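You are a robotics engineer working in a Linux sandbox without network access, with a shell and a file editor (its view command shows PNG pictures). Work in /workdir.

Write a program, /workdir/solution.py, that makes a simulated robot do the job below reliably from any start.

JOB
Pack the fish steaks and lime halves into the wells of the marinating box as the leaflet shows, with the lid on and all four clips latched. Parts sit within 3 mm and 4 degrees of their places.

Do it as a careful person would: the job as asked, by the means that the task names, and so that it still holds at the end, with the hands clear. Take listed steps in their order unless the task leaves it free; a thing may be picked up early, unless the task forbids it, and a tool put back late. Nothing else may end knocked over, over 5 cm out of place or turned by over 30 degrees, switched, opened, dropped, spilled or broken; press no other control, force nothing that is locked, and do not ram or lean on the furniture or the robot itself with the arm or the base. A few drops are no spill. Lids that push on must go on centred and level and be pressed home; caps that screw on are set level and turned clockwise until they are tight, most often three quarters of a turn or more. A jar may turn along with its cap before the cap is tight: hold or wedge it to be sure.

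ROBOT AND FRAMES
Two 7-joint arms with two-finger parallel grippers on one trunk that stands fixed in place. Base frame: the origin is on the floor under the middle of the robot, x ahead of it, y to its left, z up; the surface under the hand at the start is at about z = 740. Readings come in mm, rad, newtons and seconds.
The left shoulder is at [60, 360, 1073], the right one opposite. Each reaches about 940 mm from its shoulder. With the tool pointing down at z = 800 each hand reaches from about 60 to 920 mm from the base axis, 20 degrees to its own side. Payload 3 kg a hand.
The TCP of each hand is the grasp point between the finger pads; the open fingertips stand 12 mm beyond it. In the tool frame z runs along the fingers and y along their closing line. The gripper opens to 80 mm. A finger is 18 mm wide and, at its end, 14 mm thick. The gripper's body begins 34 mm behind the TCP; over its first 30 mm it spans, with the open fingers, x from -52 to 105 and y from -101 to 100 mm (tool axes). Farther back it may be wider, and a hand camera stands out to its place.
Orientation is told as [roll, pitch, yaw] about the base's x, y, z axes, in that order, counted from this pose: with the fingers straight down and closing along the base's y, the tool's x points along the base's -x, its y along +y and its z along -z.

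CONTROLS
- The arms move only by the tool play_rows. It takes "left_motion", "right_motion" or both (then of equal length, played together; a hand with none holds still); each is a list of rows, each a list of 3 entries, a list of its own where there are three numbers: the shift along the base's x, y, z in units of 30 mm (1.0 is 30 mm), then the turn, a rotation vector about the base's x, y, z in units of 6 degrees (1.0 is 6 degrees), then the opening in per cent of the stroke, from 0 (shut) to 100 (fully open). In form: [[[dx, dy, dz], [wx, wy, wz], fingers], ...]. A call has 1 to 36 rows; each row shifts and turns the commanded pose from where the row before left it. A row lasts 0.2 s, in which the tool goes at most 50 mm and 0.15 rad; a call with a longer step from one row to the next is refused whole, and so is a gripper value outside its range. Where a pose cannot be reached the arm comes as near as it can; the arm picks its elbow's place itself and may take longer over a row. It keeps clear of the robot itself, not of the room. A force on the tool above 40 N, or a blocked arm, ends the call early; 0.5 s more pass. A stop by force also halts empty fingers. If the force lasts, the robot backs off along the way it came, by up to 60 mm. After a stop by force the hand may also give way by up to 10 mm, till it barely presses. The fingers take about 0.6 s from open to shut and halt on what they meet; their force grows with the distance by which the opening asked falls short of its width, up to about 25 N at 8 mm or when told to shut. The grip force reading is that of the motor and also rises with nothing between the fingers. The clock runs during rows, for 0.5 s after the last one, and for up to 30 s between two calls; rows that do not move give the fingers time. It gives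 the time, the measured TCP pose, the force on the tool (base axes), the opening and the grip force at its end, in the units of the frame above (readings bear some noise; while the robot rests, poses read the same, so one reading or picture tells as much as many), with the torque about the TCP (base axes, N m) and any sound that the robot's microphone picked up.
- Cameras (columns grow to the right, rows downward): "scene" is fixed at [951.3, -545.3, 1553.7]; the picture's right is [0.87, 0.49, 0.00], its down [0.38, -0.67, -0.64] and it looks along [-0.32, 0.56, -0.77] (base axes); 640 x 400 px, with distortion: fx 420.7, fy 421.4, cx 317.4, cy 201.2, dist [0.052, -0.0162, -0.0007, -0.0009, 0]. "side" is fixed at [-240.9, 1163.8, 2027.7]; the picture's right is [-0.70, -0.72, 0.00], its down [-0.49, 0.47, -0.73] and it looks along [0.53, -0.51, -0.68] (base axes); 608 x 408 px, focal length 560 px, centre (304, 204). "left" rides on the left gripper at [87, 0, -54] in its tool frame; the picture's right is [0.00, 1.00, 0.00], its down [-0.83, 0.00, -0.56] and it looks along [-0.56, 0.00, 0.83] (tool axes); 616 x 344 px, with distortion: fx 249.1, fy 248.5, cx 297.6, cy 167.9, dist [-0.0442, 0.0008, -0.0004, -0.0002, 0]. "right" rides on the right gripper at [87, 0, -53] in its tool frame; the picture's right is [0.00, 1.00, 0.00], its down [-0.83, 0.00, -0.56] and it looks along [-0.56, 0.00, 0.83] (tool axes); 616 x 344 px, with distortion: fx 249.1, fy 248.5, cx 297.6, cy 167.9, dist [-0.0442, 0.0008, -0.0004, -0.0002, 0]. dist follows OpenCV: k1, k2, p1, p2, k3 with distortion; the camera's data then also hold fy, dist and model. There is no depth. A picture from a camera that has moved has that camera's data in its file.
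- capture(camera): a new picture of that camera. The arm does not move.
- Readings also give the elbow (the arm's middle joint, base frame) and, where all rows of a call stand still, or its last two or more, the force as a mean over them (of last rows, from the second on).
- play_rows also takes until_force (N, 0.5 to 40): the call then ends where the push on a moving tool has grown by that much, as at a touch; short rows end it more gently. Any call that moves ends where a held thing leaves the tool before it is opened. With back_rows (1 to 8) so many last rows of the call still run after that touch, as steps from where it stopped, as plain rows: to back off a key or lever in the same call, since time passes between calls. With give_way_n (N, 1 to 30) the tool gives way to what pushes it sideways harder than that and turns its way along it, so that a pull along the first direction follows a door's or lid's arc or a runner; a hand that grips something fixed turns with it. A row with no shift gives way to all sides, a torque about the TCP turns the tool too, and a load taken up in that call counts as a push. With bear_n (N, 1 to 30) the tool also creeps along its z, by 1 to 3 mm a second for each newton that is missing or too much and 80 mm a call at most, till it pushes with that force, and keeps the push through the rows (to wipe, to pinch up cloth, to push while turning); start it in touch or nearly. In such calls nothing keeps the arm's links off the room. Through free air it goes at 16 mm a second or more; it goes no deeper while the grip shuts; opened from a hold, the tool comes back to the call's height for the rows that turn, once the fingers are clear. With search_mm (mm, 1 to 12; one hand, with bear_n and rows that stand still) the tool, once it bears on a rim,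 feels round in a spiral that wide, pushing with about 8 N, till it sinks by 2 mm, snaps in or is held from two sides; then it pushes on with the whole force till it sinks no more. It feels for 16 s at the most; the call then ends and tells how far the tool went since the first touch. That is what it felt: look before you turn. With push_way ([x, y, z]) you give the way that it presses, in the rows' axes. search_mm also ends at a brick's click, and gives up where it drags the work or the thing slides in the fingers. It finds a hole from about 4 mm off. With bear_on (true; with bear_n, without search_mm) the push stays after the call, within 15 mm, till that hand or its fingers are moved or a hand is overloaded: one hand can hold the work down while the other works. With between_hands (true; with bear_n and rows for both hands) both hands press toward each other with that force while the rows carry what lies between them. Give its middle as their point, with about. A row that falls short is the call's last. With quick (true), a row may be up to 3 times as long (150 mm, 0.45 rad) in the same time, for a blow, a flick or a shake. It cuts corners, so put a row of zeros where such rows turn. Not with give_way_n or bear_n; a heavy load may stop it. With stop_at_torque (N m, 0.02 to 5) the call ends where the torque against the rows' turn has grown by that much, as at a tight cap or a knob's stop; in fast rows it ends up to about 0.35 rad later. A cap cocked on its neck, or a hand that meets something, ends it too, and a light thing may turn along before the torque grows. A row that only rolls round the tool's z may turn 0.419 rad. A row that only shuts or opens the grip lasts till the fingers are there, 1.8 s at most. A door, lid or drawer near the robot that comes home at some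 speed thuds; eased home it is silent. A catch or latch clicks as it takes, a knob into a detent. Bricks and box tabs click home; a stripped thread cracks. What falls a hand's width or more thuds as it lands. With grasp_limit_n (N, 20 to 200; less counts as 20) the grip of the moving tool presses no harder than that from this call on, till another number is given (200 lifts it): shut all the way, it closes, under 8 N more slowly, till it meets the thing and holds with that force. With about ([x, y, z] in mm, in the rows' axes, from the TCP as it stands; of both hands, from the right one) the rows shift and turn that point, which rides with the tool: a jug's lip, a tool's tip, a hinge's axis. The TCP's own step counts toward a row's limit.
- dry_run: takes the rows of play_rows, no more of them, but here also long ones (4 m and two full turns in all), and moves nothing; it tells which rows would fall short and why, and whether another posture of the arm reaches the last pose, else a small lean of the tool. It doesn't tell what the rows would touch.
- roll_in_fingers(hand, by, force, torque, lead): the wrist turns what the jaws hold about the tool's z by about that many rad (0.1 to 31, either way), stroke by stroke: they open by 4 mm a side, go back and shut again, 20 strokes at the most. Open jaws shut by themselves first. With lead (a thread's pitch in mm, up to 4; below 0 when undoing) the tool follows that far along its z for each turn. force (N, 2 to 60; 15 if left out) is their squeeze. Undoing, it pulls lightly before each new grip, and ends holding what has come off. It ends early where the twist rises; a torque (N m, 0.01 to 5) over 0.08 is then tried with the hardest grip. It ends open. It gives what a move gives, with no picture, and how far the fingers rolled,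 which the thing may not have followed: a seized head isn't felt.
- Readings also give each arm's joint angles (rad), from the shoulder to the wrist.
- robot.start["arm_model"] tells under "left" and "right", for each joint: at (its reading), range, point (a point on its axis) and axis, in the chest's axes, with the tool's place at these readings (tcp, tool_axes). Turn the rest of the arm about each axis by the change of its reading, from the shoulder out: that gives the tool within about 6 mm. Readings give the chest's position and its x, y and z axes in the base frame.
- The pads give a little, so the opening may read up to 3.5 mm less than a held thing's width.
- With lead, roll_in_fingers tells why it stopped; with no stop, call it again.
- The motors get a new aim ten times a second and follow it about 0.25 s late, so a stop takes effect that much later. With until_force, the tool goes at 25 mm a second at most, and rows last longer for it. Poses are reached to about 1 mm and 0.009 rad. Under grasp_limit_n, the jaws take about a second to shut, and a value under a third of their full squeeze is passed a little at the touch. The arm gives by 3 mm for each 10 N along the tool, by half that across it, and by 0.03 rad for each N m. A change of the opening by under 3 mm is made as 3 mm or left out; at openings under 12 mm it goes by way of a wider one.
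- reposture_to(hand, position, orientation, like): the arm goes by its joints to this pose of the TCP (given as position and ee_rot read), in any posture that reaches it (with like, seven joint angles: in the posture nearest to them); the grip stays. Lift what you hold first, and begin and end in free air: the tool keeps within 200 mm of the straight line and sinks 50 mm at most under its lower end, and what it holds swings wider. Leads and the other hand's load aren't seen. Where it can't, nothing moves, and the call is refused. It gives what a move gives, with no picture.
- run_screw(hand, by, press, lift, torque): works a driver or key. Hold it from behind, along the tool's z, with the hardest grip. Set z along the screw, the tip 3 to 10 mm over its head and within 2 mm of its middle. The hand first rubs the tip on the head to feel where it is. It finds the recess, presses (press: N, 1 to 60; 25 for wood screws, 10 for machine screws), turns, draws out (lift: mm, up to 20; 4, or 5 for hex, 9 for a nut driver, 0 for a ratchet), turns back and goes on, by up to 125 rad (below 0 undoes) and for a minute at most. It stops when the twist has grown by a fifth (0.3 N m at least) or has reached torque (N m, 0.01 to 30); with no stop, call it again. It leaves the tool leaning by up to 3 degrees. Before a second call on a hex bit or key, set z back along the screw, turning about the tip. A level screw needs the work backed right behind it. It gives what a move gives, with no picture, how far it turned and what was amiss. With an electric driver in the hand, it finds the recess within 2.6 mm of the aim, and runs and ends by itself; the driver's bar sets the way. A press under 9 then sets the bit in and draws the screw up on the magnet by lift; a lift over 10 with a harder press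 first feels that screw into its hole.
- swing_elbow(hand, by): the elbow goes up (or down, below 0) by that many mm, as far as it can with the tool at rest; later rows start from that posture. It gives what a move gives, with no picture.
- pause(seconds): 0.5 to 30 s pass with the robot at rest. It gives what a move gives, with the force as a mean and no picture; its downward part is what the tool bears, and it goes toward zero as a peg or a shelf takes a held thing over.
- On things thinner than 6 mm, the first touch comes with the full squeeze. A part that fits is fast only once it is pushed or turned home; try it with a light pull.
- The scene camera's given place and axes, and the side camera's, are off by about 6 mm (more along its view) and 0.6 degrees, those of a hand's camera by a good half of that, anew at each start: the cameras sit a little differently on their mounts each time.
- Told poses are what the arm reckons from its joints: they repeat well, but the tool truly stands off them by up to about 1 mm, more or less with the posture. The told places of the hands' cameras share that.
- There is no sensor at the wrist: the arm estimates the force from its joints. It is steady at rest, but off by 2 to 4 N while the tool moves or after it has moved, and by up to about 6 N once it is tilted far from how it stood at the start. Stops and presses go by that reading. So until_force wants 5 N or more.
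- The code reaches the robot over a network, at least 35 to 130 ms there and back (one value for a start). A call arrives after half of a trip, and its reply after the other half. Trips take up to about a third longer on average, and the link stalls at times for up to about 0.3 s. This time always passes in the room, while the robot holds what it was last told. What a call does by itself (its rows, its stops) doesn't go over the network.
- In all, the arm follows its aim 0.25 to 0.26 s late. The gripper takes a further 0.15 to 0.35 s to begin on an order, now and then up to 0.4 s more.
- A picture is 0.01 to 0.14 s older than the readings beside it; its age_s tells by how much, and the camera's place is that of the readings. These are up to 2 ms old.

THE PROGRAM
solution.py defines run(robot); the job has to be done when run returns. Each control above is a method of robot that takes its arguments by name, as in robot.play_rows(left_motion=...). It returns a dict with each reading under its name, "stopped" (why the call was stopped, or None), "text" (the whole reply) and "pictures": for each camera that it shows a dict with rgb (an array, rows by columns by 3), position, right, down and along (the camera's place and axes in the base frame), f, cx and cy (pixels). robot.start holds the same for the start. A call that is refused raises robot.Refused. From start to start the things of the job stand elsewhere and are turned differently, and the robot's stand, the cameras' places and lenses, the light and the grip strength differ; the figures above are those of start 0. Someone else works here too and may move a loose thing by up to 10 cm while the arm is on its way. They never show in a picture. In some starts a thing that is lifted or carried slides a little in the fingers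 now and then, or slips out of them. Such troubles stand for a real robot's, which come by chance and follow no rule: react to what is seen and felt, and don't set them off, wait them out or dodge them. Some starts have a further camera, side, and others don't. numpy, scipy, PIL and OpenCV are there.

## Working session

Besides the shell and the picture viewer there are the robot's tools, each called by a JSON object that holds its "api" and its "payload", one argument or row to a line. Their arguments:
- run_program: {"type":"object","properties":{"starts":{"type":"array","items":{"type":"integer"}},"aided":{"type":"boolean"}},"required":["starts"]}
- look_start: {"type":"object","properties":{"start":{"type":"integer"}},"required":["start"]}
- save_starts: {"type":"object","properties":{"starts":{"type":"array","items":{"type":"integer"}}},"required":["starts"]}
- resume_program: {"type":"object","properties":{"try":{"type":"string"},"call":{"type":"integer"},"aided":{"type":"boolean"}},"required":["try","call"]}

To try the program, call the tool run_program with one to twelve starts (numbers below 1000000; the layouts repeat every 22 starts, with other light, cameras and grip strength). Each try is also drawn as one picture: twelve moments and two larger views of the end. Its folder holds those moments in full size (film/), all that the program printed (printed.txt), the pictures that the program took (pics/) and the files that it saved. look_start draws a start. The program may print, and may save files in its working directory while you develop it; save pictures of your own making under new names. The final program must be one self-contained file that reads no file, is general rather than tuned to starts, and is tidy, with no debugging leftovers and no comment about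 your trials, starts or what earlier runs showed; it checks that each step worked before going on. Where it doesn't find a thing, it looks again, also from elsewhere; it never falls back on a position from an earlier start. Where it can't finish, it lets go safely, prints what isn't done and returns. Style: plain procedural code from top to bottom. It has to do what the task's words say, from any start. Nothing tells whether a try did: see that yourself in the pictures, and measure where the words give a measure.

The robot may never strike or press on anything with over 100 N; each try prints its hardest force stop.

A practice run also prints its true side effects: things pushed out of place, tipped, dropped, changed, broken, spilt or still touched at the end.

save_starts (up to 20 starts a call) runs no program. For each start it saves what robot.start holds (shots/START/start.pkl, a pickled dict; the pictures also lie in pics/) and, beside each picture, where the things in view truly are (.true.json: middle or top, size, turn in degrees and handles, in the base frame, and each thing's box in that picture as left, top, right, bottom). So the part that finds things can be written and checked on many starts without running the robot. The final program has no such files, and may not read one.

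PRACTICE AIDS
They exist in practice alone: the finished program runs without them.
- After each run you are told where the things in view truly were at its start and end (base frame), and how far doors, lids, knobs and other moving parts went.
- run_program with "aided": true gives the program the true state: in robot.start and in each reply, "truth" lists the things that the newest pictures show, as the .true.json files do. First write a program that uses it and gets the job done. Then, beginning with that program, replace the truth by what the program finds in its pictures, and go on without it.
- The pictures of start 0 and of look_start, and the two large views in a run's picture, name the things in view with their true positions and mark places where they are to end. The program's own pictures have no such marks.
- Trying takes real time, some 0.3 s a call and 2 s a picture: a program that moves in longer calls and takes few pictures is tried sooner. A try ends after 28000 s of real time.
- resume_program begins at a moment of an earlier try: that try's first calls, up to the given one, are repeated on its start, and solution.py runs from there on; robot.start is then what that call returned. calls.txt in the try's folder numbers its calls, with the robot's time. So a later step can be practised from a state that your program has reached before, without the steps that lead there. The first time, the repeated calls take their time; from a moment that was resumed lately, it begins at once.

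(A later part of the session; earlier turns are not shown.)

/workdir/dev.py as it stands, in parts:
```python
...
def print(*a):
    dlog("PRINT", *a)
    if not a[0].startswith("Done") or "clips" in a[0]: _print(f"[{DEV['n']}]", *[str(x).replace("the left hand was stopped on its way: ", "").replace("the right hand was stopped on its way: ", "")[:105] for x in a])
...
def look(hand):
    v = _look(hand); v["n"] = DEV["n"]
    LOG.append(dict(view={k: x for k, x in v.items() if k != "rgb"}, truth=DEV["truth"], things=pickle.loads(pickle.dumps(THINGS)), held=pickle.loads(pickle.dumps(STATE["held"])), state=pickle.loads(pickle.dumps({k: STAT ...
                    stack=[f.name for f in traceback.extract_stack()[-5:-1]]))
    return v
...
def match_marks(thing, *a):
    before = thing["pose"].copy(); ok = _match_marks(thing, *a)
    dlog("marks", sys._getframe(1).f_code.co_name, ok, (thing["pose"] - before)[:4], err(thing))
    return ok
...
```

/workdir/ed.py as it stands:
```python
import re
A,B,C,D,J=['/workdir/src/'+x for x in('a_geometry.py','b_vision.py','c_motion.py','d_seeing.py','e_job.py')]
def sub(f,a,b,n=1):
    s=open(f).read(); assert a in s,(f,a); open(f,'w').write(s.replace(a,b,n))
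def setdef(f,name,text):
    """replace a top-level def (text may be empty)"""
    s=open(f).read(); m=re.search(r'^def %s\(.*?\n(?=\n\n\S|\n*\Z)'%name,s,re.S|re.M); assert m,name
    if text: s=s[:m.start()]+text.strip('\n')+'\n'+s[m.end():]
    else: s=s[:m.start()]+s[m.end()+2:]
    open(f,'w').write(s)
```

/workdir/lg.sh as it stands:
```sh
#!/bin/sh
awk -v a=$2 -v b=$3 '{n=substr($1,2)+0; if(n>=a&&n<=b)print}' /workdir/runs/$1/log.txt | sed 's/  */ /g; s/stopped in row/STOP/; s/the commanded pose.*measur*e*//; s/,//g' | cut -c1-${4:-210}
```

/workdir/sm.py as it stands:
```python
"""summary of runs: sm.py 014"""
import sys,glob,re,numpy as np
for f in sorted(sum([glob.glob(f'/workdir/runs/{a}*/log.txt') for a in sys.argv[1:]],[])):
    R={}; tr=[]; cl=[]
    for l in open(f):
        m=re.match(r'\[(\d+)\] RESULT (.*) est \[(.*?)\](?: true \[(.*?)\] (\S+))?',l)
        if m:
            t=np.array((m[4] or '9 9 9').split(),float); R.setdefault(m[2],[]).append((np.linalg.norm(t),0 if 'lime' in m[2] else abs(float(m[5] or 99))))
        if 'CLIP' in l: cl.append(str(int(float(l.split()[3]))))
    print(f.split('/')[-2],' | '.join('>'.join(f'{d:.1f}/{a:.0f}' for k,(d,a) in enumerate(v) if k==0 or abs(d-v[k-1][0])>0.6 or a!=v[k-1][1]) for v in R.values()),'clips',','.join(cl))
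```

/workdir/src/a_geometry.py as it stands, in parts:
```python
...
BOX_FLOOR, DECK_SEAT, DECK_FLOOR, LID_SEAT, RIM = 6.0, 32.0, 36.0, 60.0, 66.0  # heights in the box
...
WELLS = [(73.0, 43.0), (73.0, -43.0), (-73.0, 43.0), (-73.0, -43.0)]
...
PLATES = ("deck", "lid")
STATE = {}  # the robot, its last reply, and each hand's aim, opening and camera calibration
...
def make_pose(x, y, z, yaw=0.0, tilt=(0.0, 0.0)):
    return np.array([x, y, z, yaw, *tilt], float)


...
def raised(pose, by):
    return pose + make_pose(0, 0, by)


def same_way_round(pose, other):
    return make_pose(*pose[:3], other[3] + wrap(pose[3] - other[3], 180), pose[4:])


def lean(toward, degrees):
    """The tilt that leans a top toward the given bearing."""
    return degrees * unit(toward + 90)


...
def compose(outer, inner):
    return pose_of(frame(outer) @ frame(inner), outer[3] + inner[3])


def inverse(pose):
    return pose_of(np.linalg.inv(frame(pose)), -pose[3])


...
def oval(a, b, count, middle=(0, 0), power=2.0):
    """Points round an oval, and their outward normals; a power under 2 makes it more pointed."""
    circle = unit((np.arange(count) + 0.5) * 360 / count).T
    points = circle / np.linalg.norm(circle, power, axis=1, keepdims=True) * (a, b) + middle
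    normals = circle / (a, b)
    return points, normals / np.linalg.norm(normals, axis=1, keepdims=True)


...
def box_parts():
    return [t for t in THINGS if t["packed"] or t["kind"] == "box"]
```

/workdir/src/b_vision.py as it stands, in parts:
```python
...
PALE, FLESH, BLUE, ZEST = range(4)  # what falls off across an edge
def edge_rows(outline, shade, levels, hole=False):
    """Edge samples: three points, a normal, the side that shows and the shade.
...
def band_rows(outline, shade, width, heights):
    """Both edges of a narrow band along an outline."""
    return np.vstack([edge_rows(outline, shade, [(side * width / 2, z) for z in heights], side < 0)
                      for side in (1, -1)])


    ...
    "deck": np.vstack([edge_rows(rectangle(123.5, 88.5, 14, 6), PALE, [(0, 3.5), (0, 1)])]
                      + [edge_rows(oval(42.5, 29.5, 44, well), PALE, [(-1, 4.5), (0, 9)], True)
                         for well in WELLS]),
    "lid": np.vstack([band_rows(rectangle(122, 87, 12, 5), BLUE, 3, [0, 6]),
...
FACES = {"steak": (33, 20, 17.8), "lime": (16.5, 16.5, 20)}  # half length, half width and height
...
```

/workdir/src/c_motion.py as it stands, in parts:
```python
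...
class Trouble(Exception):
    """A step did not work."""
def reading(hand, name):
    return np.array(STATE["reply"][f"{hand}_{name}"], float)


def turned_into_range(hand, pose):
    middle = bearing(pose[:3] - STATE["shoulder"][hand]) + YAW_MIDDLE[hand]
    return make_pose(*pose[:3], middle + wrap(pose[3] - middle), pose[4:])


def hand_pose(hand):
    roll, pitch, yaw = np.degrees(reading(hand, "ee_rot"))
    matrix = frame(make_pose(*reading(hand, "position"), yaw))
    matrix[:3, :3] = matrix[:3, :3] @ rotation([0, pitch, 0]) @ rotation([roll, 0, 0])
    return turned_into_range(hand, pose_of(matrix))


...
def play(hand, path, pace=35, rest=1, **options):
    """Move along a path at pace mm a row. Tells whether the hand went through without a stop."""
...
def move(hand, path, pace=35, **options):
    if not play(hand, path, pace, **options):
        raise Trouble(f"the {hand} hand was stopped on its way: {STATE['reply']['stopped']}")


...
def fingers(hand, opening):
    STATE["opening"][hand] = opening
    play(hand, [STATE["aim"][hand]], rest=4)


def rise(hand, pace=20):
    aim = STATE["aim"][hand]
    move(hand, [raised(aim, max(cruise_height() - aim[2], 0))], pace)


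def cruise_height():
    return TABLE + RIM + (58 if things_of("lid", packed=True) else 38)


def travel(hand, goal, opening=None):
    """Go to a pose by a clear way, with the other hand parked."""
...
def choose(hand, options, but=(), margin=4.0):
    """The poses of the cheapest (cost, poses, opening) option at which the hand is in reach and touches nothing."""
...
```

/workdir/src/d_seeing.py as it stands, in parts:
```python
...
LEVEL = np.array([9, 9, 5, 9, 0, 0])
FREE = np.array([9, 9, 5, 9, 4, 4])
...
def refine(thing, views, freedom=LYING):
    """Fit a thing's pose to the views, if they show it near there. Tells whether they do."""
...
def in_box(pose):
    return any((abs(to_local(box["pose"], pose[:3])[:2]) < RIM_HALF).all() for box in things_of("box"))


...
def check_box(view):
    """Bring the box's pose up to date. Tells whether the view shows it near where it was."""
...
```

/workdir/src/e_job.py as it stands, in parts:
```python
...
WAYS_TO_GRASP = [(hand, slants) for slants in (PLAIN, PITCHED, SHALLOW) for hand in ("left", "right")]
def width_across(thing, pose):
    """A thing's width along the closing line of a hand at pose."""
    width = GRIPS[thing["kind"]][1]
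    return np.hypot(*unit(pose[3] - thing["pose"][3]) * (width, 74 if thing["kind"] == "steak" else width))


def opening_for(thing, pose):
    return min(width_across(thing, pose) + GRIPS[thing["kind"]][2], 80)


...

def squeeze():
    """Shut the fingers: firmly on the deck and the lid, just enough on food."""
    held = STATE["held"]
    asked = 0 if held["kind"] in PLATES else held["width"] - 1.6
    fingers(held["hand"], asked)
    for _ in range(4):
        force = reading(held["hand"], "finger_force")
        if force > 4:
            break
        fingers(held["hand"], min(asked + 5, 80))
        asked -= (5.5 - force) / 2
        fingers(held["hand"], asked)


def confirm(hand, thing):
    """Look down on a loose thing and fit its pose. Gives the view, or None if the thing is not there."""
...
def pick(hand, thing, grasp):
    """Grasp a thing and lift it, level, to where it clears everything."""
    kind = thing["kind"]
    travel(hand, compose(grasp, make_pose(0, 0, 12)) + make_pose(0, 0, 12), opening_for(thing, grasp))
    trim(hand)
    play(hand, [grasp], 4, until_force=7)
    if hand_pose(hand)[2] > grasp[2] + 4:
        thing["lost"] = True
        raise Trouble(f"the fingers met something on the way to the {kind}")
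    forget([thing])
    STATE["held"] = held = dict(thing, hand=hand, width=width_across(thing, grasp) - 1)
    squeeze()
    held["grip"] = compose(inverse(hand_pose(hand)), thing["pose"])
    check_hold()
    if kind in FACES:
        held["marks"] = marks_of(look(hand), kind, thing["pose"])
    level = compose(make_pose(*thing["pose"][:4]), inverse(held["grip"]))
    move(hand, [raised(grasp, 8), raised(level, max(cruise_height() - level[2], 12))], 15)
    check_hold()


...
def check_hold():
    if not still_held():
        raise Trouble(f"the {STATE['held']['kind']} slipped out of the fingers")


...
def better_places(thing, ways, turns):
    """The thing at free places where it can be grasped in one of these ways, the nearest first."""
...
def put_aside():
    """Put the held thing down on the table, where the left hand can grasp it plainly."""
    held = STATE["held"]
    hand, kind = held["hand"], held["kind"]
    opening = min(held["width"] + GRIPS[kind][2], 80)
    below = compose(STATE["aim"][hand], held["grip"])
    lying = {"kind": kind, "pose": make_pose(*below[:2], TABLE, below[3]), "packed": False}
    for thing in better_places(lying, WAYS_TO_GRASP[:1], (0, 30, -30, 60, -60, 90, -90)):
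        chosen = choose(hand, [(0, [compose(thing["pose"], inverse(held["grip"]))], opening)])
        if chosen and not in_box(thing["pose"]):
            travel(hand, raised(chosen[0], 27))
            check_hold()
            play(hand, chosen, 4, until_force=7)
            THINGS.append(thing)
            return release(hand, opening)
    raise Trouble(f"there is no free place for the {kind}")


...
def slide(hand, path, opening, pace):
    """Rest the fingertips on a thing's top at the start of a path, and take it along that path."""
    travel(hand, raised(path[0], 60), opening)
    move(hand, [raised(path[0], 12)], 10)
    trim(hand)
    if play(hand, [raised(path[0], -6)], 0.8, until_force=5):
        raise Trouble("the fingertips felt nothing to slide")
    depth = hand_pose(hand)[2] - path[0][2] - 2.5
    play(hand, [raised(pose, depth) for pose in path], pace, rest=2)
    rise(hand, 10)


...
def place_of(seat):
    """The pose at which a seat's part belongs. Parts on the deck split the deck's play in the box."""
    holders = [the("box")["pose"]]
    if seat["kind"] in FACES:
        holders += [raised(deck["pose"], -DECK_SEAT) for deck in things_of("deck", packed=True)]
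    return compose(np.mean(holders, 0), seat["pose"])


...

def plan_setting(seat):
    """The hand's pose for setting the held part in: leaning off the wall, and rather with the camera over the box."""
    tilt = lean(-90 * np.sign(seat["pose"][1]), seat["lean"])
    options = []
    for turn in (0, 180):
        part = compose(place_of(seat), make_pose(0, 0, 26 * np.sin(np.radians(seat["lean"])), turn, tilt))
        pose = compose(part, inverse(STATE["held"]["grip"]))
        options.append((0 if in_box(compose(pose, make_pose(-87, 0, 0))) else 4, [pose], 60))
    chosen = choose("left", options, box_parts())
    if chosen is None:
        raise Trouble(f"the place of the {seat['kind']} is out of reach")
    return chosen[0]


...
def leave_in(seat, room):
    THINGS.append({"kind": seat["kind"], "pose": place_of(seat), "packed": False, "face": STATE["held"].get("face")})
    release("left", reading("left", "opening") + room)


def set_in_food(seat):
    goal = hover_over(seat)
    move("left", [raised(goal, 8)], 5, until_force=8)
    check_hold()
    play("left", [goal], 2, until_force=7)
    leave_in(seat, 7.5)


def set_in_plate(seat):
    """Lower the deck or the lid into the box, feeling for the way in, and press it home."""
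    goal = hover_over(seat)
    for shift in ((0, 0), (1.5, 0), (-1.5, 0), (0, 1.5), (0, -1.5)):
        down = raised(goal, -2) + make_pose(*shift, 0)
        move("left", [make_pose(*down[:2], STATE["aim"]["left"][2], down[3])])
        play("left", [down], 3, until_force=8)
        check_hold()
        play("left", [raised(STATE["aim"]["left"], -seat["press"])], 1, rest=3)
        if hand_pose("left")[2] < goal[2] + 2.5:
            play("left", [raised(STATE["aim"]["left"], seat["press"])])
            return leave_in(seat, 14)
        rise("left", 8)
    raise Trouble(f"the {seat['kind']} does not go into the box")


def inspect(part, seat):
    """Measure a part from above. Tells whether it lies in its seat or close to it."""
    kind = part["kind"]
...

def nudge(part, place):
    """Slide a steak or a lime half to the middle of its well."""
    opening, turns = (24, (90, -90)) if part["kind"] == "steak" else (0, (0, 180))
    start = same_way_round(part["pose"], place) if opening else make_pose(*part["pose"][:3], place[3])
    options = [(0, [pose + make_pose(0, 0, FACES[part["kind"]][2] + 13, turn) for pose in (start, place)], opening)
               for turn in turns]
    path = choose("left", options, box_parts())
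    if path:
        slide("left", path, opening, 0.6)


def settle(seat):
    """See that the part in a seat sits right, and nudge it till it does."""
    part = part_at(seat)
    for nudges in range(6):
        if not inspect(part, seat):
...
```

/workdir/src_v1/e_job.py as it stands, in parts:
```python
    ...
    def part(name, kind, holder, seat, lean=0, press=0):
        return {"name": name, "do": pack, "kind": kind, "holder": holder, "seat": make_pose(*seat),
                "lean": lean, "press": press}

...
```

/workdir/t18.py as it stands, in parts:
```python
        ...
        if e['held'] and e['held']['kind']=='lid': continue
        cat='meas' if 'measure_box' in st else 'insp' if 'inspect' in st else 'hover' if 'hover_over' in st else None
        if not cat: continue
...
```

```bash
cd /workdir && python3 sm.py 014 016; ./lg.sh 016_start3 376 400 200 | grep -v "spot\|move travel"
```

```text
014_start3 1.6/0 | 1.3/0 | 0.9/0 | 0.5/1 clips 
014_start4 0.6/0 | 0.9/0 | 0.9/0 | 1.6/0 | 1.4/0 | 2.0/0>0.6/0 | 0.8/0 | 0.9/1 | 0.5/0 | 1.9/1 clips 
014_start5 0.1/1 | 1.1/1 | 1.4/0 | 0.9/0 | 1.4/0 | 2.3/0 | 0.9/0 | 2.2/1 | 0.6/2 | 1.4/1 | 1.4/0 | 0.9/0 clips 70,0,70,1,70,0,70,1
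014_start6 1.6/1>0.6/0 | 1.5/2 | 1.5/1 | 0.8/1 | 1.0/0 | 1.1/0 | 1.4/0 | 0.6/0 | 2.4/0 clips 
016_start12 0.3/0 | 2.7/1>2.0/0>1.0/0 | 0.4/0>1.6/0 | 1.2/0 | 1.0/1 | 1.0/0 | 0.0/0 | 1.3/0 | 0.8/1 | 0.4/1 | 1.9/1 | 1.0/0 clips 70,3,70,0,70,2,70,2
016_start21 1.0/0 | 0.7/0 | 2.0/1 | 1.5/0 | 0.0/0 | 0.0/0 | 1.0/0 | 0.9/1 clips 
016_start3 0.7/0 | 1.4/0 | 0.1/0 | 1.1/1 | 1.0/0 | 1.6/0 | 1.6/0 | 1.3/0 | 3.7/1>1.8/1 | 2.8/1 | 1.9/1 | 1.0/1 clips 70,1,70,0,70,0,70,1
016_start4 1.1/0 | 0.7/0 | 0.9/1 | 1.1/1 | 0.0/1 | 1.2/0 | 1.6/0 | 1.1/1 | 1.0/0 | 0.7/1 | 2.0/5 clips 
016_start6 0.6/1 | 1.1/1 | 1.4/1 | 1.3/0 clips 
016_start7 1.6/1>0.8/1 | 0.8/1 | 0.9/0 | 0.7/0 | 1.0/0 | 1.1/0 | 0.2/0 | 1.5/1 | 0.8/0 | 1.6/0 | 2.6/0 | 1.0/0 clips 70,0,70,3,70,1,70,1
[376] move rise l 4 [619.3 105.8 844.0] [ 5.2 0.1 -168.8] F [-0.5 0.3 0.9] op 52.8 0.0 t 740.2 
[378] fit check_box deck [682.6 159.9 772. 11.3 0. 0. ] 0.62 0.50 ERR [ 0.6 -0.1 0. ] 0.3 tilt 0.0
[378] fit inspect steak [619.2 103.5 776. 9.3 0. 0. ] 0.91 1.00 ERR [ 0.2 -1.5 0. ] -2.7 tilt 0.0
[378] marks inspect False [0. 0. 0. 0.] ERR [ 0.2 -1.5 0. ] -2.7 tilt 0.0
[378] marks inspect True [0.8 0.6 0. 2.3] ERR [ 0.9 -0.9 0. ] -0.4 tilt 0.0
[378] RESULT steak(-73-4336) est [1.1 0.5 0. 0.5 0. 0. ] true [1.7 0.8 0. ] 1.0 tilt 0.0 True
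[380] fit check_box deck [682. 159.3 772. 11.3 0. 0. ] 0.60 0.66 ERR [ 0. -0.7 0. ] 0.3 tilt 0.0
[380] fit inspect steak [746. 215.4 776. 13. 0. 0. ] 0.75 1.00 ERR [-0. -0.6 0. ] 2.0 tilt 0.0
[380] marks inspect False [0. 0. 0. 0.] ERR [-0. -0.6 0. ] 2.0 tilt 0.0
[380] marks inspect True [ 0.6 0.3 0. -1.5] ERR [ 0.6 -0.3 0. ] 0.4 tilt 0.0
[380] RESULT steak(734336) est [1.5 0. 0. 0.3 0. 0. ] true [ 1.5 -0.4 0. ] 0.0 tilt 0.0 True
[382] move slide l 6 [747.1 215.6 819.1] [ 0.4 0.3 -78.9] F [0.6 -0.2 2.1] op 23.8 0.0 t 753.8 
[383] slide nudge l 24 [746.9 215.2 806.6] [ 0.3 0.3 -78.9] F [0.0 0.5 2.7] op 23.8 0.5 t 758.6 STOP 21 (left hand): the force on the tool changed by as much as was asked; the 
[384] slide nudge l 10 [746.4 215.6 806.1] [ 0.1 -0.1 -78.6] F [3.0 0.7 6.5] op 23.6 0.1 t 761.2 
[385] move rise l 5 [744.8 216.0 843.6] [ 0.1 -0.1 -78.6] F [0.1 0.5 0.8] op 23.8 0.0 t 762.8 
[387] fit check_box deck [681.6 159.5 772. 11.3 0. 0. ] 0.62 0.87 ERR [-0.4 -0.5 0. ] 0.3 tilt 0.0
[387] fit inspect steak [744.7 216. 776. 12.2 0. 0. ] 0.97 1.00 ERR [-0.3 -1. 0. ] 1.2 tilt 0.0
[387] marks inspect False [0. 0. 0. 0.] ERR [-0.3 -1. 0. ] 1.2 tilt 0.0
[387] marks inspect True [ 0.1 0.3 0. -0.5] ERR [-0.1 -0.6 0. ] 0.7 tilt 0.0
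[387] RESULT steak(734336) est [0.3 0.7 0. 0.6 0. 0. ] true [0.6 0.8 0. ] 0.0 tilt 0.0 True
[389] fit check_box deck [681.6 160.2 772. 11.3 0. 0. ] 0.72 0.63 ERR [-0.4 0.2 0. ] 0.3 tilt 0.0
[389] fit inspect steak [762.3 132.5 776. 10.3 0. 0. ] 0.86 1.00 ERR [-1.7 -1.5 0. ] -1.7 tilt 0.0
[389] marks inspect False [0. 0. 0. 0.] ERR [-1.7 -1.5 0. ] -1.7 tilt 0.0
[389] marks inspect True [0.7 0.2 0. 0.4] ERR [-1. -1.2 0. ] -1.3 tilt 0.0
[389] RESULT steak(73-4336) est [ 1.9 0.5 0. -0.4 0. 0. ] true [3.5 1.7 0. ] 1.0 tilt 0.0 True
[391] move slide l 6 [763.1 133.3 818.3] [ -0.2 -0.2 -79. ] F [1.2 0.1 1.9] op 24.1 0.1 t 775.1 
[392] slide nudge l 24 [763.4 133.5 806.6] [ -0.1 -0.2 -79. ] F [-0.3 -0.7 1.9] op 24.1 0.1 t 779.7 STOP 20 (left hand): the force on the tool changed by as much as was asked; the 
[393] slide nudge l 11 [761.3 133.2 806.2] [ 0.1 -0.1 -78.9] F [2.3 0.1 5.7] op 24.1 0.0 t 782.5 
[394] move rise l 5 [760.5 131.7 843.7] [ 0.1 -0.2 -79. ] F [1.9 0.1 0.6] op 24.1 0.1 t 784.1 
[396] fit check_box deck [681.5 160.1 772. 11.3 0. 0. ] 0.67 0.64 ERR [-0.5 0.1 0. ] 0.3 tilt 0.0
[396] fit inspect steak [760.8 131.8 776. 8.6 0. 0. ] 0.78 1.00 ERR [-1.2 -1.2 0. ] -3.4 tilt 0.0
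[396] marks inspect False [0. 0. 0. 0.] ERR [-1.2 -1.2 0. ] -3.4 tilt 0.0
[396] marks inspect True [0.2 0.7 0. 2.6] ERR [-1. -0.4 0. ] -0.8 tilt 0.0
[396] RESULT steak(73-4336) est [-0.1 0.8 0. 0.1 0. 0. ] true [1.4 1.1 0. ] 1.0 tilt 0.0 True
[398] fit check_box deck [682.3 159.6 772. 11.4 0. 0. ] 0.62 0.92 ERR [ 0.3 -0.4 0. ] 0.4 tilt 0.0
[398] fit inspect steak [603.6 187.7 776. 13.1 0. 0. ] 0.98 1.00 ERR [-0.4 -0.3 0. ] 1.1 tilt 0.0
[398] marks inspect False [0. 0. 0. 0.] ERR [-0.4 -0.3 0. ] 1.1 tilt 0.0
[398] marks inspect True [-0.4 -0.6 0. -1.5] ERR [-0.7 -0.9 0. ] -0.4 tilt 0.0
[398] RESULT steak(-734336) est [ 1.2 -0.5 0. 0.4 0. 0. ] true [ 2.8 -0.7 0. ] 1.0 tilt 0.0 True
[400] fit check_box deck [682.2 160.1 772. 11.3 0. 0. ] 0.69 0.57 ERR [0.2 0.1 0. ] 0.3 tilt 0.0
[400] fit inspect steak [618.5 103.3 776. 10.8 0. 0. ] 0.89 1.00 ERR [-0.5 -1.7 0. ] -1.2 tilt 0.0
[400] marks inspect False [0. 0. 0. 0.] ERR [-0.5 -1.7 0. ] -1.2 tilt 0.0
[400] marks inspect True [1. 0.8 0. 0.5] ERR [ 0.5 -0.8 0. ] -0.8 tilt 0.0
[400] RESULT steak(-73-4336) est [1. 0.3 0. 0.1 0. 0. ] true [1.7 0.8 0. ] 1.0 tilt 0.0 True
[400] PRINT Done: the upper steaks
```

```bash
cd /workdir && cat > solution.py <<'EOF'
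def run(robot):
    def f(*ops, **k):
        r = robot.play_rows(left_motion=[[[0,0,0],[0,0,0],op/0.8] for op in ops], **k)
        return f"{r['left_opening']}:{r['left_finger_force']}{'s' if r['stopped'] else ''}"
    for name, k in (("plain", {}), ("limit", {"grasp_limit_n": 20})):
        for pre in (60, 49.5):
            out = []
            for asked in (45, 45, 45, 45, 44.5, 44.5, 44.5, 45.5, 45.5):
                f(60, 60, 60, **k)
                if pre < 60: f(pre, pre, pre, **k)
                out.append(f(*[asked] * 5, **k))
            print(name, pre, *out)
    f(60, 60, 60)
EOF
```

```text
(no output)
```

{"api": "resume_program", "payload": {
  "try": "runs/016_start3",
  "call": 85
}}

```text
start 3: the program ran to its end; ended at 334 s after 91 calls; force stops 0; side effects: none; picture: runs/017_start3/film.png
truly, at the start (base frame, mm): steel marinating box middle [681.0, 160.0, 773.0], turned 11.0 degrees; white upper deck middle [505.0, 472.0, 755.0], turned 90.0 degrees; clear box lid middle [755.0, 579.0, 756.0], turned 68.0 degrees; turmeric rubbed fish steak middle [462.0, -50.0, 751.0], turned -8.0 degrees; turmeric rubbed fish steak middle [483.0, -203.0, 751.0], turned 19.0 degrees; turmeric rubbed fish steak middle [673.0, -185.0, 751.0], turned 114.0 degrees; turmeric rubbed fish steak middle [715.0, -309.0, 749.0], turned -6.0 degrees; turmeric rubbed fish steak middle [675.0, -70.0, 751.0], turned -160.0 degrees; turmeric rubbed fish steak middle [813.0, -15.0, 749.0], turned -102.0 degrees; turmeric rubbed fish steak middle [867.0, -118.0, 749.0], turned -169.0 degrees; turmeric rubbed fish steak middle [586.0, -196.0, 751.0], turned -101.0 degrees; lime half middle [461.0, 162.0, 754.0], turned -89.0 degrees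; lime half middle [463.0, 94.0, 754.0], turned -89.0 degrees; left box clip middle [527.0, 129.0, 781.0], turned to 70.0 degrees (shut 0.0, open 70.0); steel fish board middle [610.0, -125.0, 741.0], turned -90.0 degrees; small steel dish middle [462.0, 128.0, 744.0], turned -89.0 degrees
truly, at the end (base frame, mm): steel marinating box middle [681.0, 160.0, 773.0], turned 11.0 degrees; white upper deck middle [505.0, 472.0, 755.0], turned 90.0 degrees; clear box lid middle [755.0, 579.0, 756.0], turned 68.0 degrees; turmeric rubbed fish steak middle [745.0, 216.0, 755.0], turned -169.0 degrees; turmeric rubbed fish steak middle [762.0, 131.0, 755.0], turned 11.0 degrees; turmeric rubbed fish steak middle [673.0, -185.0, 751.0], turned 114.0 degrees; turmeric rubbed fish steak middle [715.0, -309.0, 749.0], turned -6.0 degrees; turmeric rubbed fish steak middle [674.0, -69.0, 751.0], turned -160.0 degrees; turmeric rubbed fish steak middle [813.0, -15.0, 749.0], turned -102.0 degrees; turmeric rubbed fish steak middle [867.0, -118.0, 749.0], turned -169.0 degrees; turmeric rubbed fish steak middle [586.0, -196.0, 751.0], turned -101.0 degrees; lime half middle [461.0, 162.0, 754.0], turned -89.0 degrees; lime half middle [463.0, 94.0, 754.0], turned -89.0 degrees; steel fish board middle [610.0, -125.0, 741.0], turned -90.0 degrees; front box clip middle [705.0, 40.0, 781.0], turned to 70.0 degrees (shut 0.0, open 70.0); left box clip middle [527.0, 129.0, 781.0], turned to 70.0 degrees (shut 0.0, open 70.0)
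truly, parts that move: left box clip turns from 0 (shut) to 70 (open) degrees: 70 at the start, 70 to 70 on the way, 70 at the end; front box clip turns from 0 (shut) to 70 (open) degrees: 70 at the start, 70 to 70 on the way, 70 at the end; back box clip turns from 0 (shut) to 70 (open) degrees: 70 at the start, 70 to 70 on the way, 70 at the end; right box clip turns from 0 (shut) to 70 (open) degrees: 70 at the start, 70 to 70 on the way, 70 at the end
plain 60 42.9:32.2s 45.8:4.0 45.8:4.1 45.8:4.4 44.9:7.5 42.4:33.4s 44.9:6.8 44.9:6.2 45.0:6.0
plain 49.5 42.4:30.9s 45.4:3.7 45.4:4.4 45.4:3.9 42.4:32.6s 42.4:32.1s 44.9:6.5 45.0:6.1 45.0:5.9
limit 60 44.9:7.3s 45.6:3.4 45.6:3.8 45.6:4.2 44.9:7.9 44.9:7.2 42.4:32.5s 45.0:6.6 45.8:3.1
limit 49.5 45.6:3.5 45.6:4.3 45.4:3.8 45.4:4.3 42.4:32.7s 44.9:7.1 44.9:7.0 45.0:6.4 45.0:6.3
```

```bash
cd /workdir && ./lg.sh 016_start4 421 446 190 | grep -v "spot"; ./lg.sh 016_start4 306 321 190 | grep -v "spot"
```

```text
[421] move pick l 8 [736.6 -5.9 844.5] [ 0. 4.2 -138.3] F [-1.8 0.9 -0.5] op 46.2 5.5 t 863.2 inhand [ 2.7 -0.2 -10.3] yaw -9 tilt 0.0
[422] move travel l 11 [720.5 -20.5 786.2] [ 0. 4.5 -108.6] F [-0.7 0.5 1.8] op 46.2 6.0 t 866.3 inhand [ 2.4 0. -10. ] yaw -8 tilt 0.0
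[423] put_aside fetch l 8 [720.2 -20.8 760.0] [ 0. 4.5 -108.6] F [-0.4 2.0 3.1] op 46.2 6.0 t 868.6 inhand [ 2.1 0.2 -10.9] yaw -8 tilt 0.0
[424] fingers release l 5 [720.5 -20.8 758.8] [ 0. 4.5 -108.6] F [0.1 1.4 2.0] op 61.2 0.0 t 870.7 inhand [ 2.1 -0.1 -9.7] yaw -8 tilt 0.0
[425] move rise l 6 [720.1 -20.6 844.5] [ 0.1 4.4 -108.6] F [0.1 0.1 0.6] op 61.2 0.0 t 872.5 
[426] move travel l 10 [689.7 -67.0 849.5] [ 0.1 24.8 -123.1] F [-0.6 1.9 0.6] op 80.0 0.1 t 875.6 
[427] fit confirm steak [719.7 -21.7 741. 62.9 0. 0. ] 1.00 1.00 ERR [-0.3 0.3 1. ] -0.1 tilt 0.0
[428] move travel l 11 [720.1 -22.0 787.1] [ 0. -0.3 -117.2] F [-0.8 3.1 1.8] op 60.0 0.1 t 878.9 
[429] fit line_up steak [720.3 -20.9 741. 62.7 0. 0. ] 1.00 1.00 ERR [0.3 1.1 1. ] -0.3 tilt 0.0
[429] fit line_up steak [720.1 -21.2 740.9 62.8 0. 0. ] 1.00 2.00 ERR [0.1 0.8 0.9] -0.2 tilt 0.0
[430] move travel l 3 [719.9 -21.6 784.3] [ 0. -0.3 -117.2] F [-0.2 2.3 0.9] op 60.0 0.1 t 880.4 
[431] pick fetch l 8 [720.1 -21.6 760.4] [ 0. -0.3 -117.2] F [-0.7 1.8 1.4] op 60.0 0.0 t 882.7 
[432] fingers squeeze l 5 [720.1 -21.6 760.5] [ 0. -0.3 -117.2] F [-0.8 1.8 1.5] op 46.4 5.0 t 884.8 inhand [ 0.3 0.1 -11.5] yaw 0 tilt 0.0
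[434] move pick l 8 [720.3 -22.4 844.0] [ -0.2 -0.7 -117.2] F [-0.6 2.5 1.3] op 46.4 5.3 t 887.2 inhand [ 0.5 0. -11. ] yaw 0 tilt 0.0
[435] move travel l 13 [789.3 162.9 844.5] [ 4.8 -0.5 -77.9] F [-1.0 0.6 0.0] op 46.4 5.1 t 890.5 inhand [ 0.9 -0.5 -11.5] yaw -0 tilt 5.0
[436] marks check_grip True [-0. 0.1 0.1 0.1] ERR [-0.1 0.5 1.1] 0.2 tilt 5.0
[436] fit check_box deck [732.2 225.3 772. 102.5 0. 0. ] 0.60 0.49 ERR [-0.8 0.3 -0. ] 0.5 tilt 0.0
[437] move travel l 3 [788.3 162.4 844.3] [ 4.8 -0.5 -77.4] F [0.6 0.9 0.5] op 46.4 5.3 t 892.7 inhand [ 0.5 -0.4 -11.3] yaw -1 tilt 5.0
[438] move set_in_food l 9 [788.3 162.8 806.2] [ 4.8 -0.5 -77.5] F [-0.7 1.2 1.7] op 46.4 4.6 t 895.1 inhand [ 1. 0.1 -16.3] yaw -4 tilt 5.0
[439] set_in_food pack l 6 [789.2 162.5 799.2] [ 4.8 -0.5 -77.4] F [1.6 1.4 3.7] op 46.4 5.0 t 897.0 inhand [ 0.5 -0.5 -14.2] yaw -5 tilt 0.0
[440] fingers release l 5 [788.5 162.3 798.2] [ 4.8 -0.5 -77.4] F [0.5 2.0 1.2] op 54.3 0.1 t 899.1 inhand [ 0.3 -0.7 -13.2] yaw -5 tilt 0.0
[441] move rise l 4 [788.7 162.1 844.3] [ 4.8 -0.5 -77.4] F [-0.8 2.3 1.5] op 54.3 0.1 t 900.5 
[442] move travel l 11 [773.3 109.5 850.0] [ -0.2 24.7 -107.5] F [-0.7 3.5 0.1] op 80.0 0.1 t 903.8 
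[443] fit check_box deck [732.8 225.7 772. 102.2 0. 0. ] 0.64 0.56 ERR [-0.2 0.7 -0. ] 0.2 tilt 0.0
[443] fit inspect steak [789.7 163.1 776. 98.7 0. 0. ] 0.78 1.00 ERR [ 0.7 1.1 -0. ] 0.7 tilt 0.0
[443] marks inspect True [-0.3 -0. 0. -1.1] ERR [ 0.4 1.1 -0. ] -0.4 tilt 0.0
[443] RESULT steak(-73-4336) est [-0.3 1. 0. -4.7 0. 0. ] true [-0.6 1.9 0. ] -5.0 tilt 0.0 True
[444] move travel l 3 [773.3 109.4 850.0] [ -0.2 24.7 -107.5] F [-0.8 3.5 0.0] op 80.0 0.0 t 905.7 
[445] fit check_box deck [732.8 225.6 772. 102.2 0. 0. ] 0.65 0.56 ERR [-0.2 0.6 -0. ] 0.2 tilt 0.0
[445] fit inspect steak [789.6 163.1 776. 98.4 0. 0. ] 0.80 1.00 ERR [ 0.6 1.1 -0. ] 0.4 tilt 0.0
[445] marks inspect True [-0.2 -0.1 0. -0.8] ERR [ 0.4 1. -0. ] -0.4 tilt 0.0
[445] RESULT steak(-73-4336) est [-0.4 1. -0. -4.7 0. 0. ] true [-0.6 1.9 0. ] -5.0 tilt 0.0 True
[446] move travel l 3 [773.3 109.4 850.0] [ -0.2 24.7 -107.5] F [-0.7 3.5 0.2] op 80.0 0.0 t 907.6 
[306] move travel l 3 [756.3 306.4 844.8] [ 5.2 -0.1 -77.3] F [-0.6 2.0 0.7] op 46.4 4.3 t 612.7 inhand [ 0.5 -0.5 -11.8] yaw 0 tilt 5.0
[307] move trim l 2 [756.7 305.6 843.5] [ 5.2 -0.1 -77.3] F [-0.9 2.7 1.0] op 46.4 5.4 t 613.8 inhand [ 0.9 0.1 -11.6] yaw 0 tilt 5.0
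[308] move set_in_food l 9 [756.6 305.4 805.8] [ 5.3 -0.1 -77.3] F [-0.9 1.9 0.1] op 46.4 5.5 t 616.3 inhand [ 0.7 0.2 -11.9] yaw 0 tilt 5.0
[309] set_in_food pack l 6 [756.2 305.6 798.2] [ 5.2 -0.1 -77.3] F [0.2 1.6 1.6] op 46.4 5.2 t 618.1 inhand [ 0.8 -0.4 -11.2] yaw 0 tilt 5.0
[310] fingers release l 5 [756.2 305.5 798.3] [ 5.1 0.3 -77.3] F [-0.6 2.1 1.9] op 54.3 0.0 t 620.0 inhand [ 1. 0.5 -13.4] yaw 0 tilt 0.0
[311] move rise l 4 [756.3 305.3 843.6] [ 5.1 0.3 -77.3] F [0.3 1.6 1.1] op 54.3 0.0 t 621.4 
[312] move travel l 10 [770.6 250.9 849.2] [ -0.2 25. -77.7] F [-0.8 2.6 1.7] op 80.0 0.0 t 624.6 
[313] fit check_box deck [732.4 224.8 772. 102.5 0. 0. ] 0.73 0.67 ERR [-0.6 -0.2 -0. ] 0.5 tilt 0.0
[313] fit inspect steak [757.6 305.4 776. 102.3 0. 0. ] 0.67 1.00 ERR [-0.4 0.4 -0. ] -0.7 tilt 0.0
[313] marks inspect True [0.1 0.1 0. 0.2] ERR [-0.4 0.5 -0. ] -0.6 tilt 0.0
[313] RESULT steak(73-4336) est [ 0.1 0.6 -0. -0.2 0. 0. ] true [-0.5 0.9 0. ] 0.0 tilt 0.0 True
[314] move travel l 18 [399.6 539.2 1019.2] [0.1 0.3 0. ] F [-1.8 1.0 1.0] op 80.0 0.0 t 629.7 
[315] move travel r 19 [838.8 -170.9 850.1] [ 0. 24.9 -89.9] F [-0.3 1.4 0.0] op 80.0 0.0 t 634.9 
[316] fit confirm steak [ 840.6 -111. 741. 79.3 0. 0. ] 1.00 1.00 ERR [-0.4 -0. 1. ] 0.3 tilt 0.0
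[317] move travel r 27 [840.3 -117.4 844.4] [ 4.5 -15.3 50.5] F [-1.5 1.9 0.8] op 61.9 0.1 t 640.4 
[318] fit line_up steak [ 840.3 -111.5 741. 78.3 0. 0. ] 1.00 1.00 ERR [-0.7 -0.5 1. ] -0.7 tilt 0.0
[318] fit line_up steak [ 840.6 -111. 740.2 78.9 0. 0. ] 1.00 2.00 ERR [-0.4 -0. 0.2] -0.1 tilt 0.0
[319] move travel r 9 [838.6 -114.9 843.8] [ 0. -15.1 63.7] F [-1.7 1.6 -0.3] op 61.9 0.1 t 642.5 
[320] pick fetch r 23 [837.9 -115.7 826.2] [ 0.1 -15.1 63.7] F [-1.5 1.2 0.8] op 61.9 0.0 t 644.4 
[320] PRINT Trouble with the upper steaks: the fingers met something on the way to the steak
[321] fingers release r 5 [838.0 -115.9 826.1] [ 0.1 -15.1 63.7] F [-1.4 1.2 0.7] op 69.0 0.1 t 646.5 
```

```bash
cd /workdir && ./lg.sh 016_start12 207 217 190 | grep -v "spot"
```

```text
[207] move travel l 11 [479.7 239.7 790.1] [ 0.1 0. -149.8] F [-0.7 0.0 -0.3] op 46.8 0.1 t 396.9 
[208] fit line_up lime [ 479.5 239. 744. -150. 0. 0. ] 0.76 1.00 ERR [-0.5 0. 0. ] -0.0 tilt 0.0
[208] fit line_up lime [ 479.6 239.1 744. -122.8 0. 0. ] 0.78 2.00 ERR [-0.4 0.1 0. ] -0.0 tilt 0.0
[209] move travel l 3 [479.5 239.4 787.8] [ 0.1 0. -149.8] F [-1.9 0.1 -0.7] op 46.8 0.1 t 398.1 
[210] pick fetch l 8 [480.0 239.3 764.5] [ 0.1 0. -149.8] F [-0.3 -1.8 1.1] op 46.8 0.1 t 400.3 
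[211] fingers squeeze l 5 [480.0 239.4 764.5] [ 0.1 0. -150.3] F [-0.4 -1.6 1.0] op 34.2 6.3 t 402.2 inhand [ 0.2 0.3 -10.5] yaw 60 tilt 0.0
[213] move pick l 7 [479.9 239.9 844.2] [ 0.1 0. -150.3] F [1.2 -0.6 -1.1] op 34.2 6.1 t 404.2 inhand [ -0.1 -0.1 -10.2] yaw 60 tilt 0.0
[214] move travel l 11 [575.1 327.8 844.1] [ 0. -0.1 178.1] F [0.0 0.3 -1.4] op 34.2 6.3 t 407.0 inhand [ 0.1 -0.2 -10.1] yaw 60 tilt 0.0
[215] marks check_grip False [0. 0. 0. 0.] ERR [-0.4 -0.3 -0.4] -0.0 tilt 0.0
[215] PRINT Trouble with the lime halves: the lime sits askew in the fingers
[216] move rise l 2 [575.1 327.8 844.0] [ 0. -0.1 178.2] F [0.0 0.3 -1.4] op 34.2 5.9 t 408.3 inhand [ 0.1 -0.2 -10. ] yaw 60 tilt 0.0
[217] move travel l 13 [460.7 460.5 787.8] [ 0.2 0.1 -151.7] F [-0.1 -0.7 -0.4] op 34.2 6.3 t 415.3 inhand [ 0.9 0.1 -10.8] yaw 61 tilt 0.0
```

```bash
cd /workdir && cat > p1.py <<'EOF'
exec(open('ed.py').read())
sub(B,'''                      + [edge_rows(oval(42.5, 29.5, 44, well), PALE, [(-1, 4.5), (0, 9)], True)
                         for well in WELLS]),''','''                      + [band_rows(oval(44, 30.5, 44, well), PALE, 3, [9.7]) for well in WELLS]),''')
setdef(C,'trim','''
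def trim(hand, aim):
    """Take out what the hand, in free air, still stands off its aim."""
    aim = turned_into_range(hand, aim)
    for _ in range(2):
        if abs(hand_pose(hand) - aim).max() > 0.5:
            STATE["aim"][hand] = hand_pose(hand)
            move(hand, [aim], 10)
    if abs(hand_pose(hand) - aim).max() > 2.5:
        STATE["beyond"].append(aim)
        raise Trouble(f"the {hand} arm falls short of its aim")
''')
setdef(J,'squeeze','''
def squeeze():
    """Shut the fingers: firmly on the deck and the lid, just enough on food."""
    held = STATE["held"]
    asked = 0 if held["kind"] in PLATES else held["width"] - 1.6
    fingers(held["hand"], asked)
    for _ in range(6):
        force = reading(held["hand"], "finger_force")
        if held["kind"] in PLATES or 4 < force < 12:
            break
        fingers(held["hand"], min(reading(held["hand"], "opening") + 7, 80))
        if not STATE["reply"]["stopped"]:
            asked += min((force - 5.5) / 2, 1)
        fingers(held["hand"], asked)
''')
sub(J,'''        fingers(held["hand"], min(reading(held["hand"], "opening") + 7, 80))
        if not STATE["reply"]["stopped"]:
            asked += min((force - 5.5) / 2, 1)
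''','''        if not STATE["reply"]["stopped"]:
            asked += min((force - 5.5) / 2, 1.5)
        fingers(held["hand"], min(reading(held["hand"], "opening") + 7, 80))
''')
sub(J,'''    travel(hand, compose(grasp, make_pose(0, 0, 12)) + make_pose(0, 0, 12), opening_for(thing, grasp))
    trim(hand)
''','''    over = raised(compose(grasp, make_pose(0, 0, 12)), 12)
    travel(hand, over, opening_for(thing, grasp))
    trim(hand, over)
''')
sub(J,'''held = dict(thing, hand=hand, width=width_across(thing, grasp) - 1)''','''held = dict(thing, hand=hand, width=width_across(thing, grasp) - 1, origin=thing["pose"])''')
sub(J,'''    """Put the held thing down on the table, where the left hand can grasp it plainly."""''','''    """Put the held thing down on the table where the left hand can grasp it plainly, or else where it lay."""''')
sub(J,'''    for thing in better_places(lying, WAYS_TO_GRASP[:1], (0, 30, -30, 60, -60, 90, -90)):
''','''    places = better_places(lying, WAYS_TO_GRASP[:1], (0, 30, -30, 60, -60, 90, -90))
    for thing in itertools.chain(places, [dict(lying, pose=held["origin"])]):
''')
sub(J,'''    move(hand, [raised(path[0], 12)], 10)
    trim(hand)
''','''    trim(hand, raised(path[0], 12))
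''')
setdef(J,'plan_setting','''
def setting_pose(seat, posture):
    """The hand's pose at which the held part stands in that posture in its seat."""
    return turned_into_range("left", compose(compose(place_of(seat), posture), inverse(STATE["held"]["grip"])))


def plan_setting(seat):
    """How to set the held part in: with the hand leaning off the wall, and rather with the camera over the box."""
    tilt = lean(-90 * np.sign(seat["pose"][1]), seat["lean"])
    postures = [make_pose(0, 0, 26 * np.sin(np.radians(seat["lean"])), turn, tilt) for turn in (0, 180)]
    poses = [setting_pose(seat, posture) for posture in postures]
    options = [(0 if in_box(compose(pose, make_pose(-87, 0, 0))) else 4, [pose], 60) for pose in poses]
    chosen = choose("left", options, box_parts())
    if chosen is None:
        raise Trouble(f"the place of the {seat['kind']} is out of reach")
    return postures[0 if np.allclose(chosen[0], poses[0]) else 1]
''')
setdef(J,'check_grip','''
def check_grip():
    """Measure how the held part sits in the fingers, and give the view."""
    check_hold()
    held, view = STATE["held"], look("left")
    held["pose"] = compose(view["hand_pose"], held["grip"])
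    known = "marks" in held and match_marks(held, held["marks"], view, LEVEL)
    if not known and not refine(held, [view], FREE if held["kind"] in PLATES else LEVEL):
        raise Trouble(f"the {held['kind']} sits askew in the fingers")
    held["grip"] = compose(inverse(view["hand_pose"]), held["pose"])
    return view
''')
setdef(J,'hover_over','''
def hover_over(seat, height):
    """Bring the held part to that height over its seat, and give the hand's pose for setting it in."""
    posture = plan_setting(seat)
    goal = setting_pose(seat, posture)
    travel("left", raised(goal, cruise_height() - goal[2]))
    view = check_grip()
    if seat["kind"] in FACES and not check_box(view):
        raise Trouble("the box is no longer where it was")
    goal = setting_pose(seat, posture)
    trim("left", raised(goal, cruise_height() - goal[2]))
    move("left", [raised(goal, height)], 5, until_force=8)
    check_grip()
    goal = setting_pose(seat, posture)
    trim("left", raised(goal, height))
    return goal
''')
setdef(J,'set_in_food','''
def set_in_food(seat):
    play("left", [hover_over(seat, 10)], 2, until_force=7)
    leave_in(seat, 7.5)
''')
setdef(J,'set_in_plate','''
def set_in_plate(seat):
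    """Lower the deck or the lid into the box and press it home. If the rim catches it, try a little aside."""
    for shift in ((0, 0), (1.5, 0), (-1.5, 0), (0, 1.5), (0, -1.5)):
        depth = RIM - seat["pose"][2]
        goal = hover_over(dict(seat, pose=seat["pose"] + make_pose(*shift, 0)), depth + 7)
        play("left", [raised(goal, depth - 6)], 2, until_force=8)
        check_grip()
        if np.hypot(*STATE["held"]["pose"][4:]) < 1.3:
            play("left", [raised(goal, -2)], 3, until_force=8)
            check_hold()
            play("left", [raised(STATE["aim"]["left"], -seat["press"])], 1, rest=3)
            if hand_pose("left")[2] < goal[2] + 2.5:
                play("left", [raised(STATE["aim"]["left"], seat["press"])])
                return leave_in(seat, 14)
        rise("left", 8)
    raise Trouble(f"the {seat['kind']} does not go into the box")
''')
setdef(J,'nudge','''
def nudge(part, place):
    """Slide a steak or a lime half to the middle of its well."""
    opening, turns = (24, (90, -90)) if part["kind"] == "steak" else (0, range(0, 360, 30))
    start = same_way_round(part["pose"], place) if opening else make_pose(*part["pose"][:3], place[3])
    options = []
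    for turn, slant in itertools.product(turns, range(-30, 31, 5)):
        touch = compose(make_pose(0, 0, FACES[part["kind"]][2] + abs(slant) / 7, turn, lean(turn, slant)),
                        make_pose(0, 0, 13))
        options.append((abs(slant), [compose(pose, touch) for pose in (start, place)], opening))
    path = choose("left", options, box_parts())
    if path is None:
        raise Trouble(f"the {part['kind']} cannot be reached in its well")
    slide("left", path, opening, 0.6)
''')
EOF
python3 p1.py; ./lg.sh 016_start3 412 424 200 | grep -v spot;  ./lg.sh 016_start7 1 900 200 | grep -A8 "check_grip lid" | cut -c1-150
```

```text
[412] move travel l 21 [680.4 159.1 844.4] [ 0.6 0.1 -153.4] F [-0.6 0.8 -1.3] op 27.3 42.0 t 819.5 inhand [ -0.9 -0.6 -10.4] yaw -15 tilt 0.0
[413] fit check_grip lid [681.3 159.2 817.8 11.5 -0.3 -0.1] 0.83 0.44 ERR [ 0.2 -0.8 -0.2] -0.5 tilt 0.0
[414] move travel l 3 [680.4 159.0 843.9] [ 0.1 0.1 -153.3] F [-0.1 0.2 -1.0] op 27.3 41.9 t 820.8 inhand [ -1. -0.6 -10.9] yaw -15 tilt 0.0
[415] move set_in_plate l 2 [680.4 159.0 844.0] [ 0.1 0.1 -153.3] F [-0.1 0.2 -1.0] op 27.3 42.9 t 821.8 inhand [ -1. -0.6 -10. ] yaw -15 tilt 0.0
[416] set_in_plate pack l 8 [680.8 158.5 826.5] [ 0.2 0.2 -153.5] F [-0.9 1.3 2.3] op 27.3 42.0 t 824.0 inhand [ -1.7 -0.8 -10.5] yaw -15 tilt 0.0
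[417] set_in_plate pack l 10 [681.0 158.5 826.2] [ 0.2 0.3 -153.7] F [-6.2 2.5 15.6] op 27.3 42.4 t 826.6 inhand [ -1.5 -0.9 -10.2] yaw -14 tilt 0.0
[418] set_in_plate pack l 2 [681.0 158.6 826.2] [ 0.2 0.3 -153.7] F [-1.3 1.7 3.2] op 27.3 42.1 t 827.6 inhand [ -1.5 -0.8 -10.2] yaw -14 tilt 0.0
[419] fingers release l 5 [680.3 158.9 824.3] [ 0.2 0.2 -153.7] F [0.5 -0.5 1.0] op 41.2 0.0 t 829.6 inhand [-2. -0.3 -8.3] yaw -14 tilt 0.0
[420] move rise l 2 [680.3 158.6 843.3] [ 0.2 0.2 -153.7] F [0.9 0.0 0.3] op 41.2 0.1 t 830.6 
[421] move travel l 10 [630.5 134.6 944.1] [ 0.1 25.2 -153.5] F [0.5 0.3 0.3] op 80.0 0.2 t 833.6 
[422] fit inspect lid [682.1 159.6 802. 11.4 -0.5 -0.1] 0.96 0.79 ERR [ 0.1 -0.2 2. ] -0.6 tilt 0.0
[422] RESULT lid(0060) est [ 0.7 -0.2 2. 0.3 -0.5 -0. ] true [ 1. -0.2 0. ] 1.0 tilt 0.0 True
[423] move travel l 3 [630.4 134.5 944.1] [ 0.1 25.2 -153.5] F [0.5 0.4 0.3] op 80.0 0.1 t 835.4 
[424] fit inspect lid [682.2 159.4 801.9 11.4 -0.4 0.1] 0.94 0.80 ERR [ 0.2 -0.5 1.9] -0.6 tilt 0.0
[424] RESULT lid(0060) est [ 0.7 -0.5 1.9 0.3 -0.4 0.2] true [ 1. -0.2 0. ] 1.0 tilt 0.0 True
[424] PRINT Done: the lid
[389] fit check_grip lid [742.6 240.1 817.9 35.4 0. 0.2] 0.92 0.56 ERR [-0.3 0.1 -0.1] 0.4 tilt 0.0
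[390] move travel l 3 [743.1 240.1 843.8] [ -0.1 -0.1 155.7] F [2.7 0.8 -2.3] op 27.5 25.3 t 762.2 inhand [ 0. 0.2 -9.8] yaw 59 tilt 0.0
[391] move trim l 2 [742.6 239.0 844.2] [ -0.1 -0.1 155.7] F [1.5 1.9 -3.0] op 27.5 25.4 t 763.1 inhand [ 0.5 0.3 -10.2] yaw 59 tilt 0.0
[392] move set_in_plate l 2 [742.6 239.0 844.1] [ -0.1 -0.1 155.7] F [1.6 1.8 -2.9] op 27.5 25.0 t 764.1 inhand [ 0.5 0.3 -10.1] yaw 59 tilt 0.0
[393] set_in_plate pack l 8 [742.5 238.9 825.9] [ -0.2 -0.1 155.7] F [1.2 0.5 0.9] op 27.5 25.6 t 766.3 inhand [ 0.5 0.2 -9.9] yaw 59 tilt 0.0
[394] set_in_plate pack l 10 [743.0 238.6 826.0] [ -0.2 0. 155.7] F [0.0 0.9 13.7] op 27.5 25.3 t 768.9 inhand [ -0.2 0.6 -10. ] yaw 59 tilt 0.0
[395] set_in_plate pack l 2 [742.3 238.8 826.0] [ -0.2 0. 155.7] F [-0.4 0.5 3.9] op 27.5 25.0 t 769.8 inhand [ 0.4 -0. -10. ] yaw 59 tilt 0.0
[396] fingers release l 5 [742.1 238.9 826.0] [ -0.2 0. 155.7] F [0.8 -0.6 -1.2] op 41.5 0.1 t 772.2 inhand [ 0.1 -0. -10. ] yaw 59 tilt 0.0
[397] move rise l 3 [742.0 239.2 844.1] [ -0.2 0. 155.7] F [2.5 -0.2 0.0] op 41.5 0.2 t 773.4 
```

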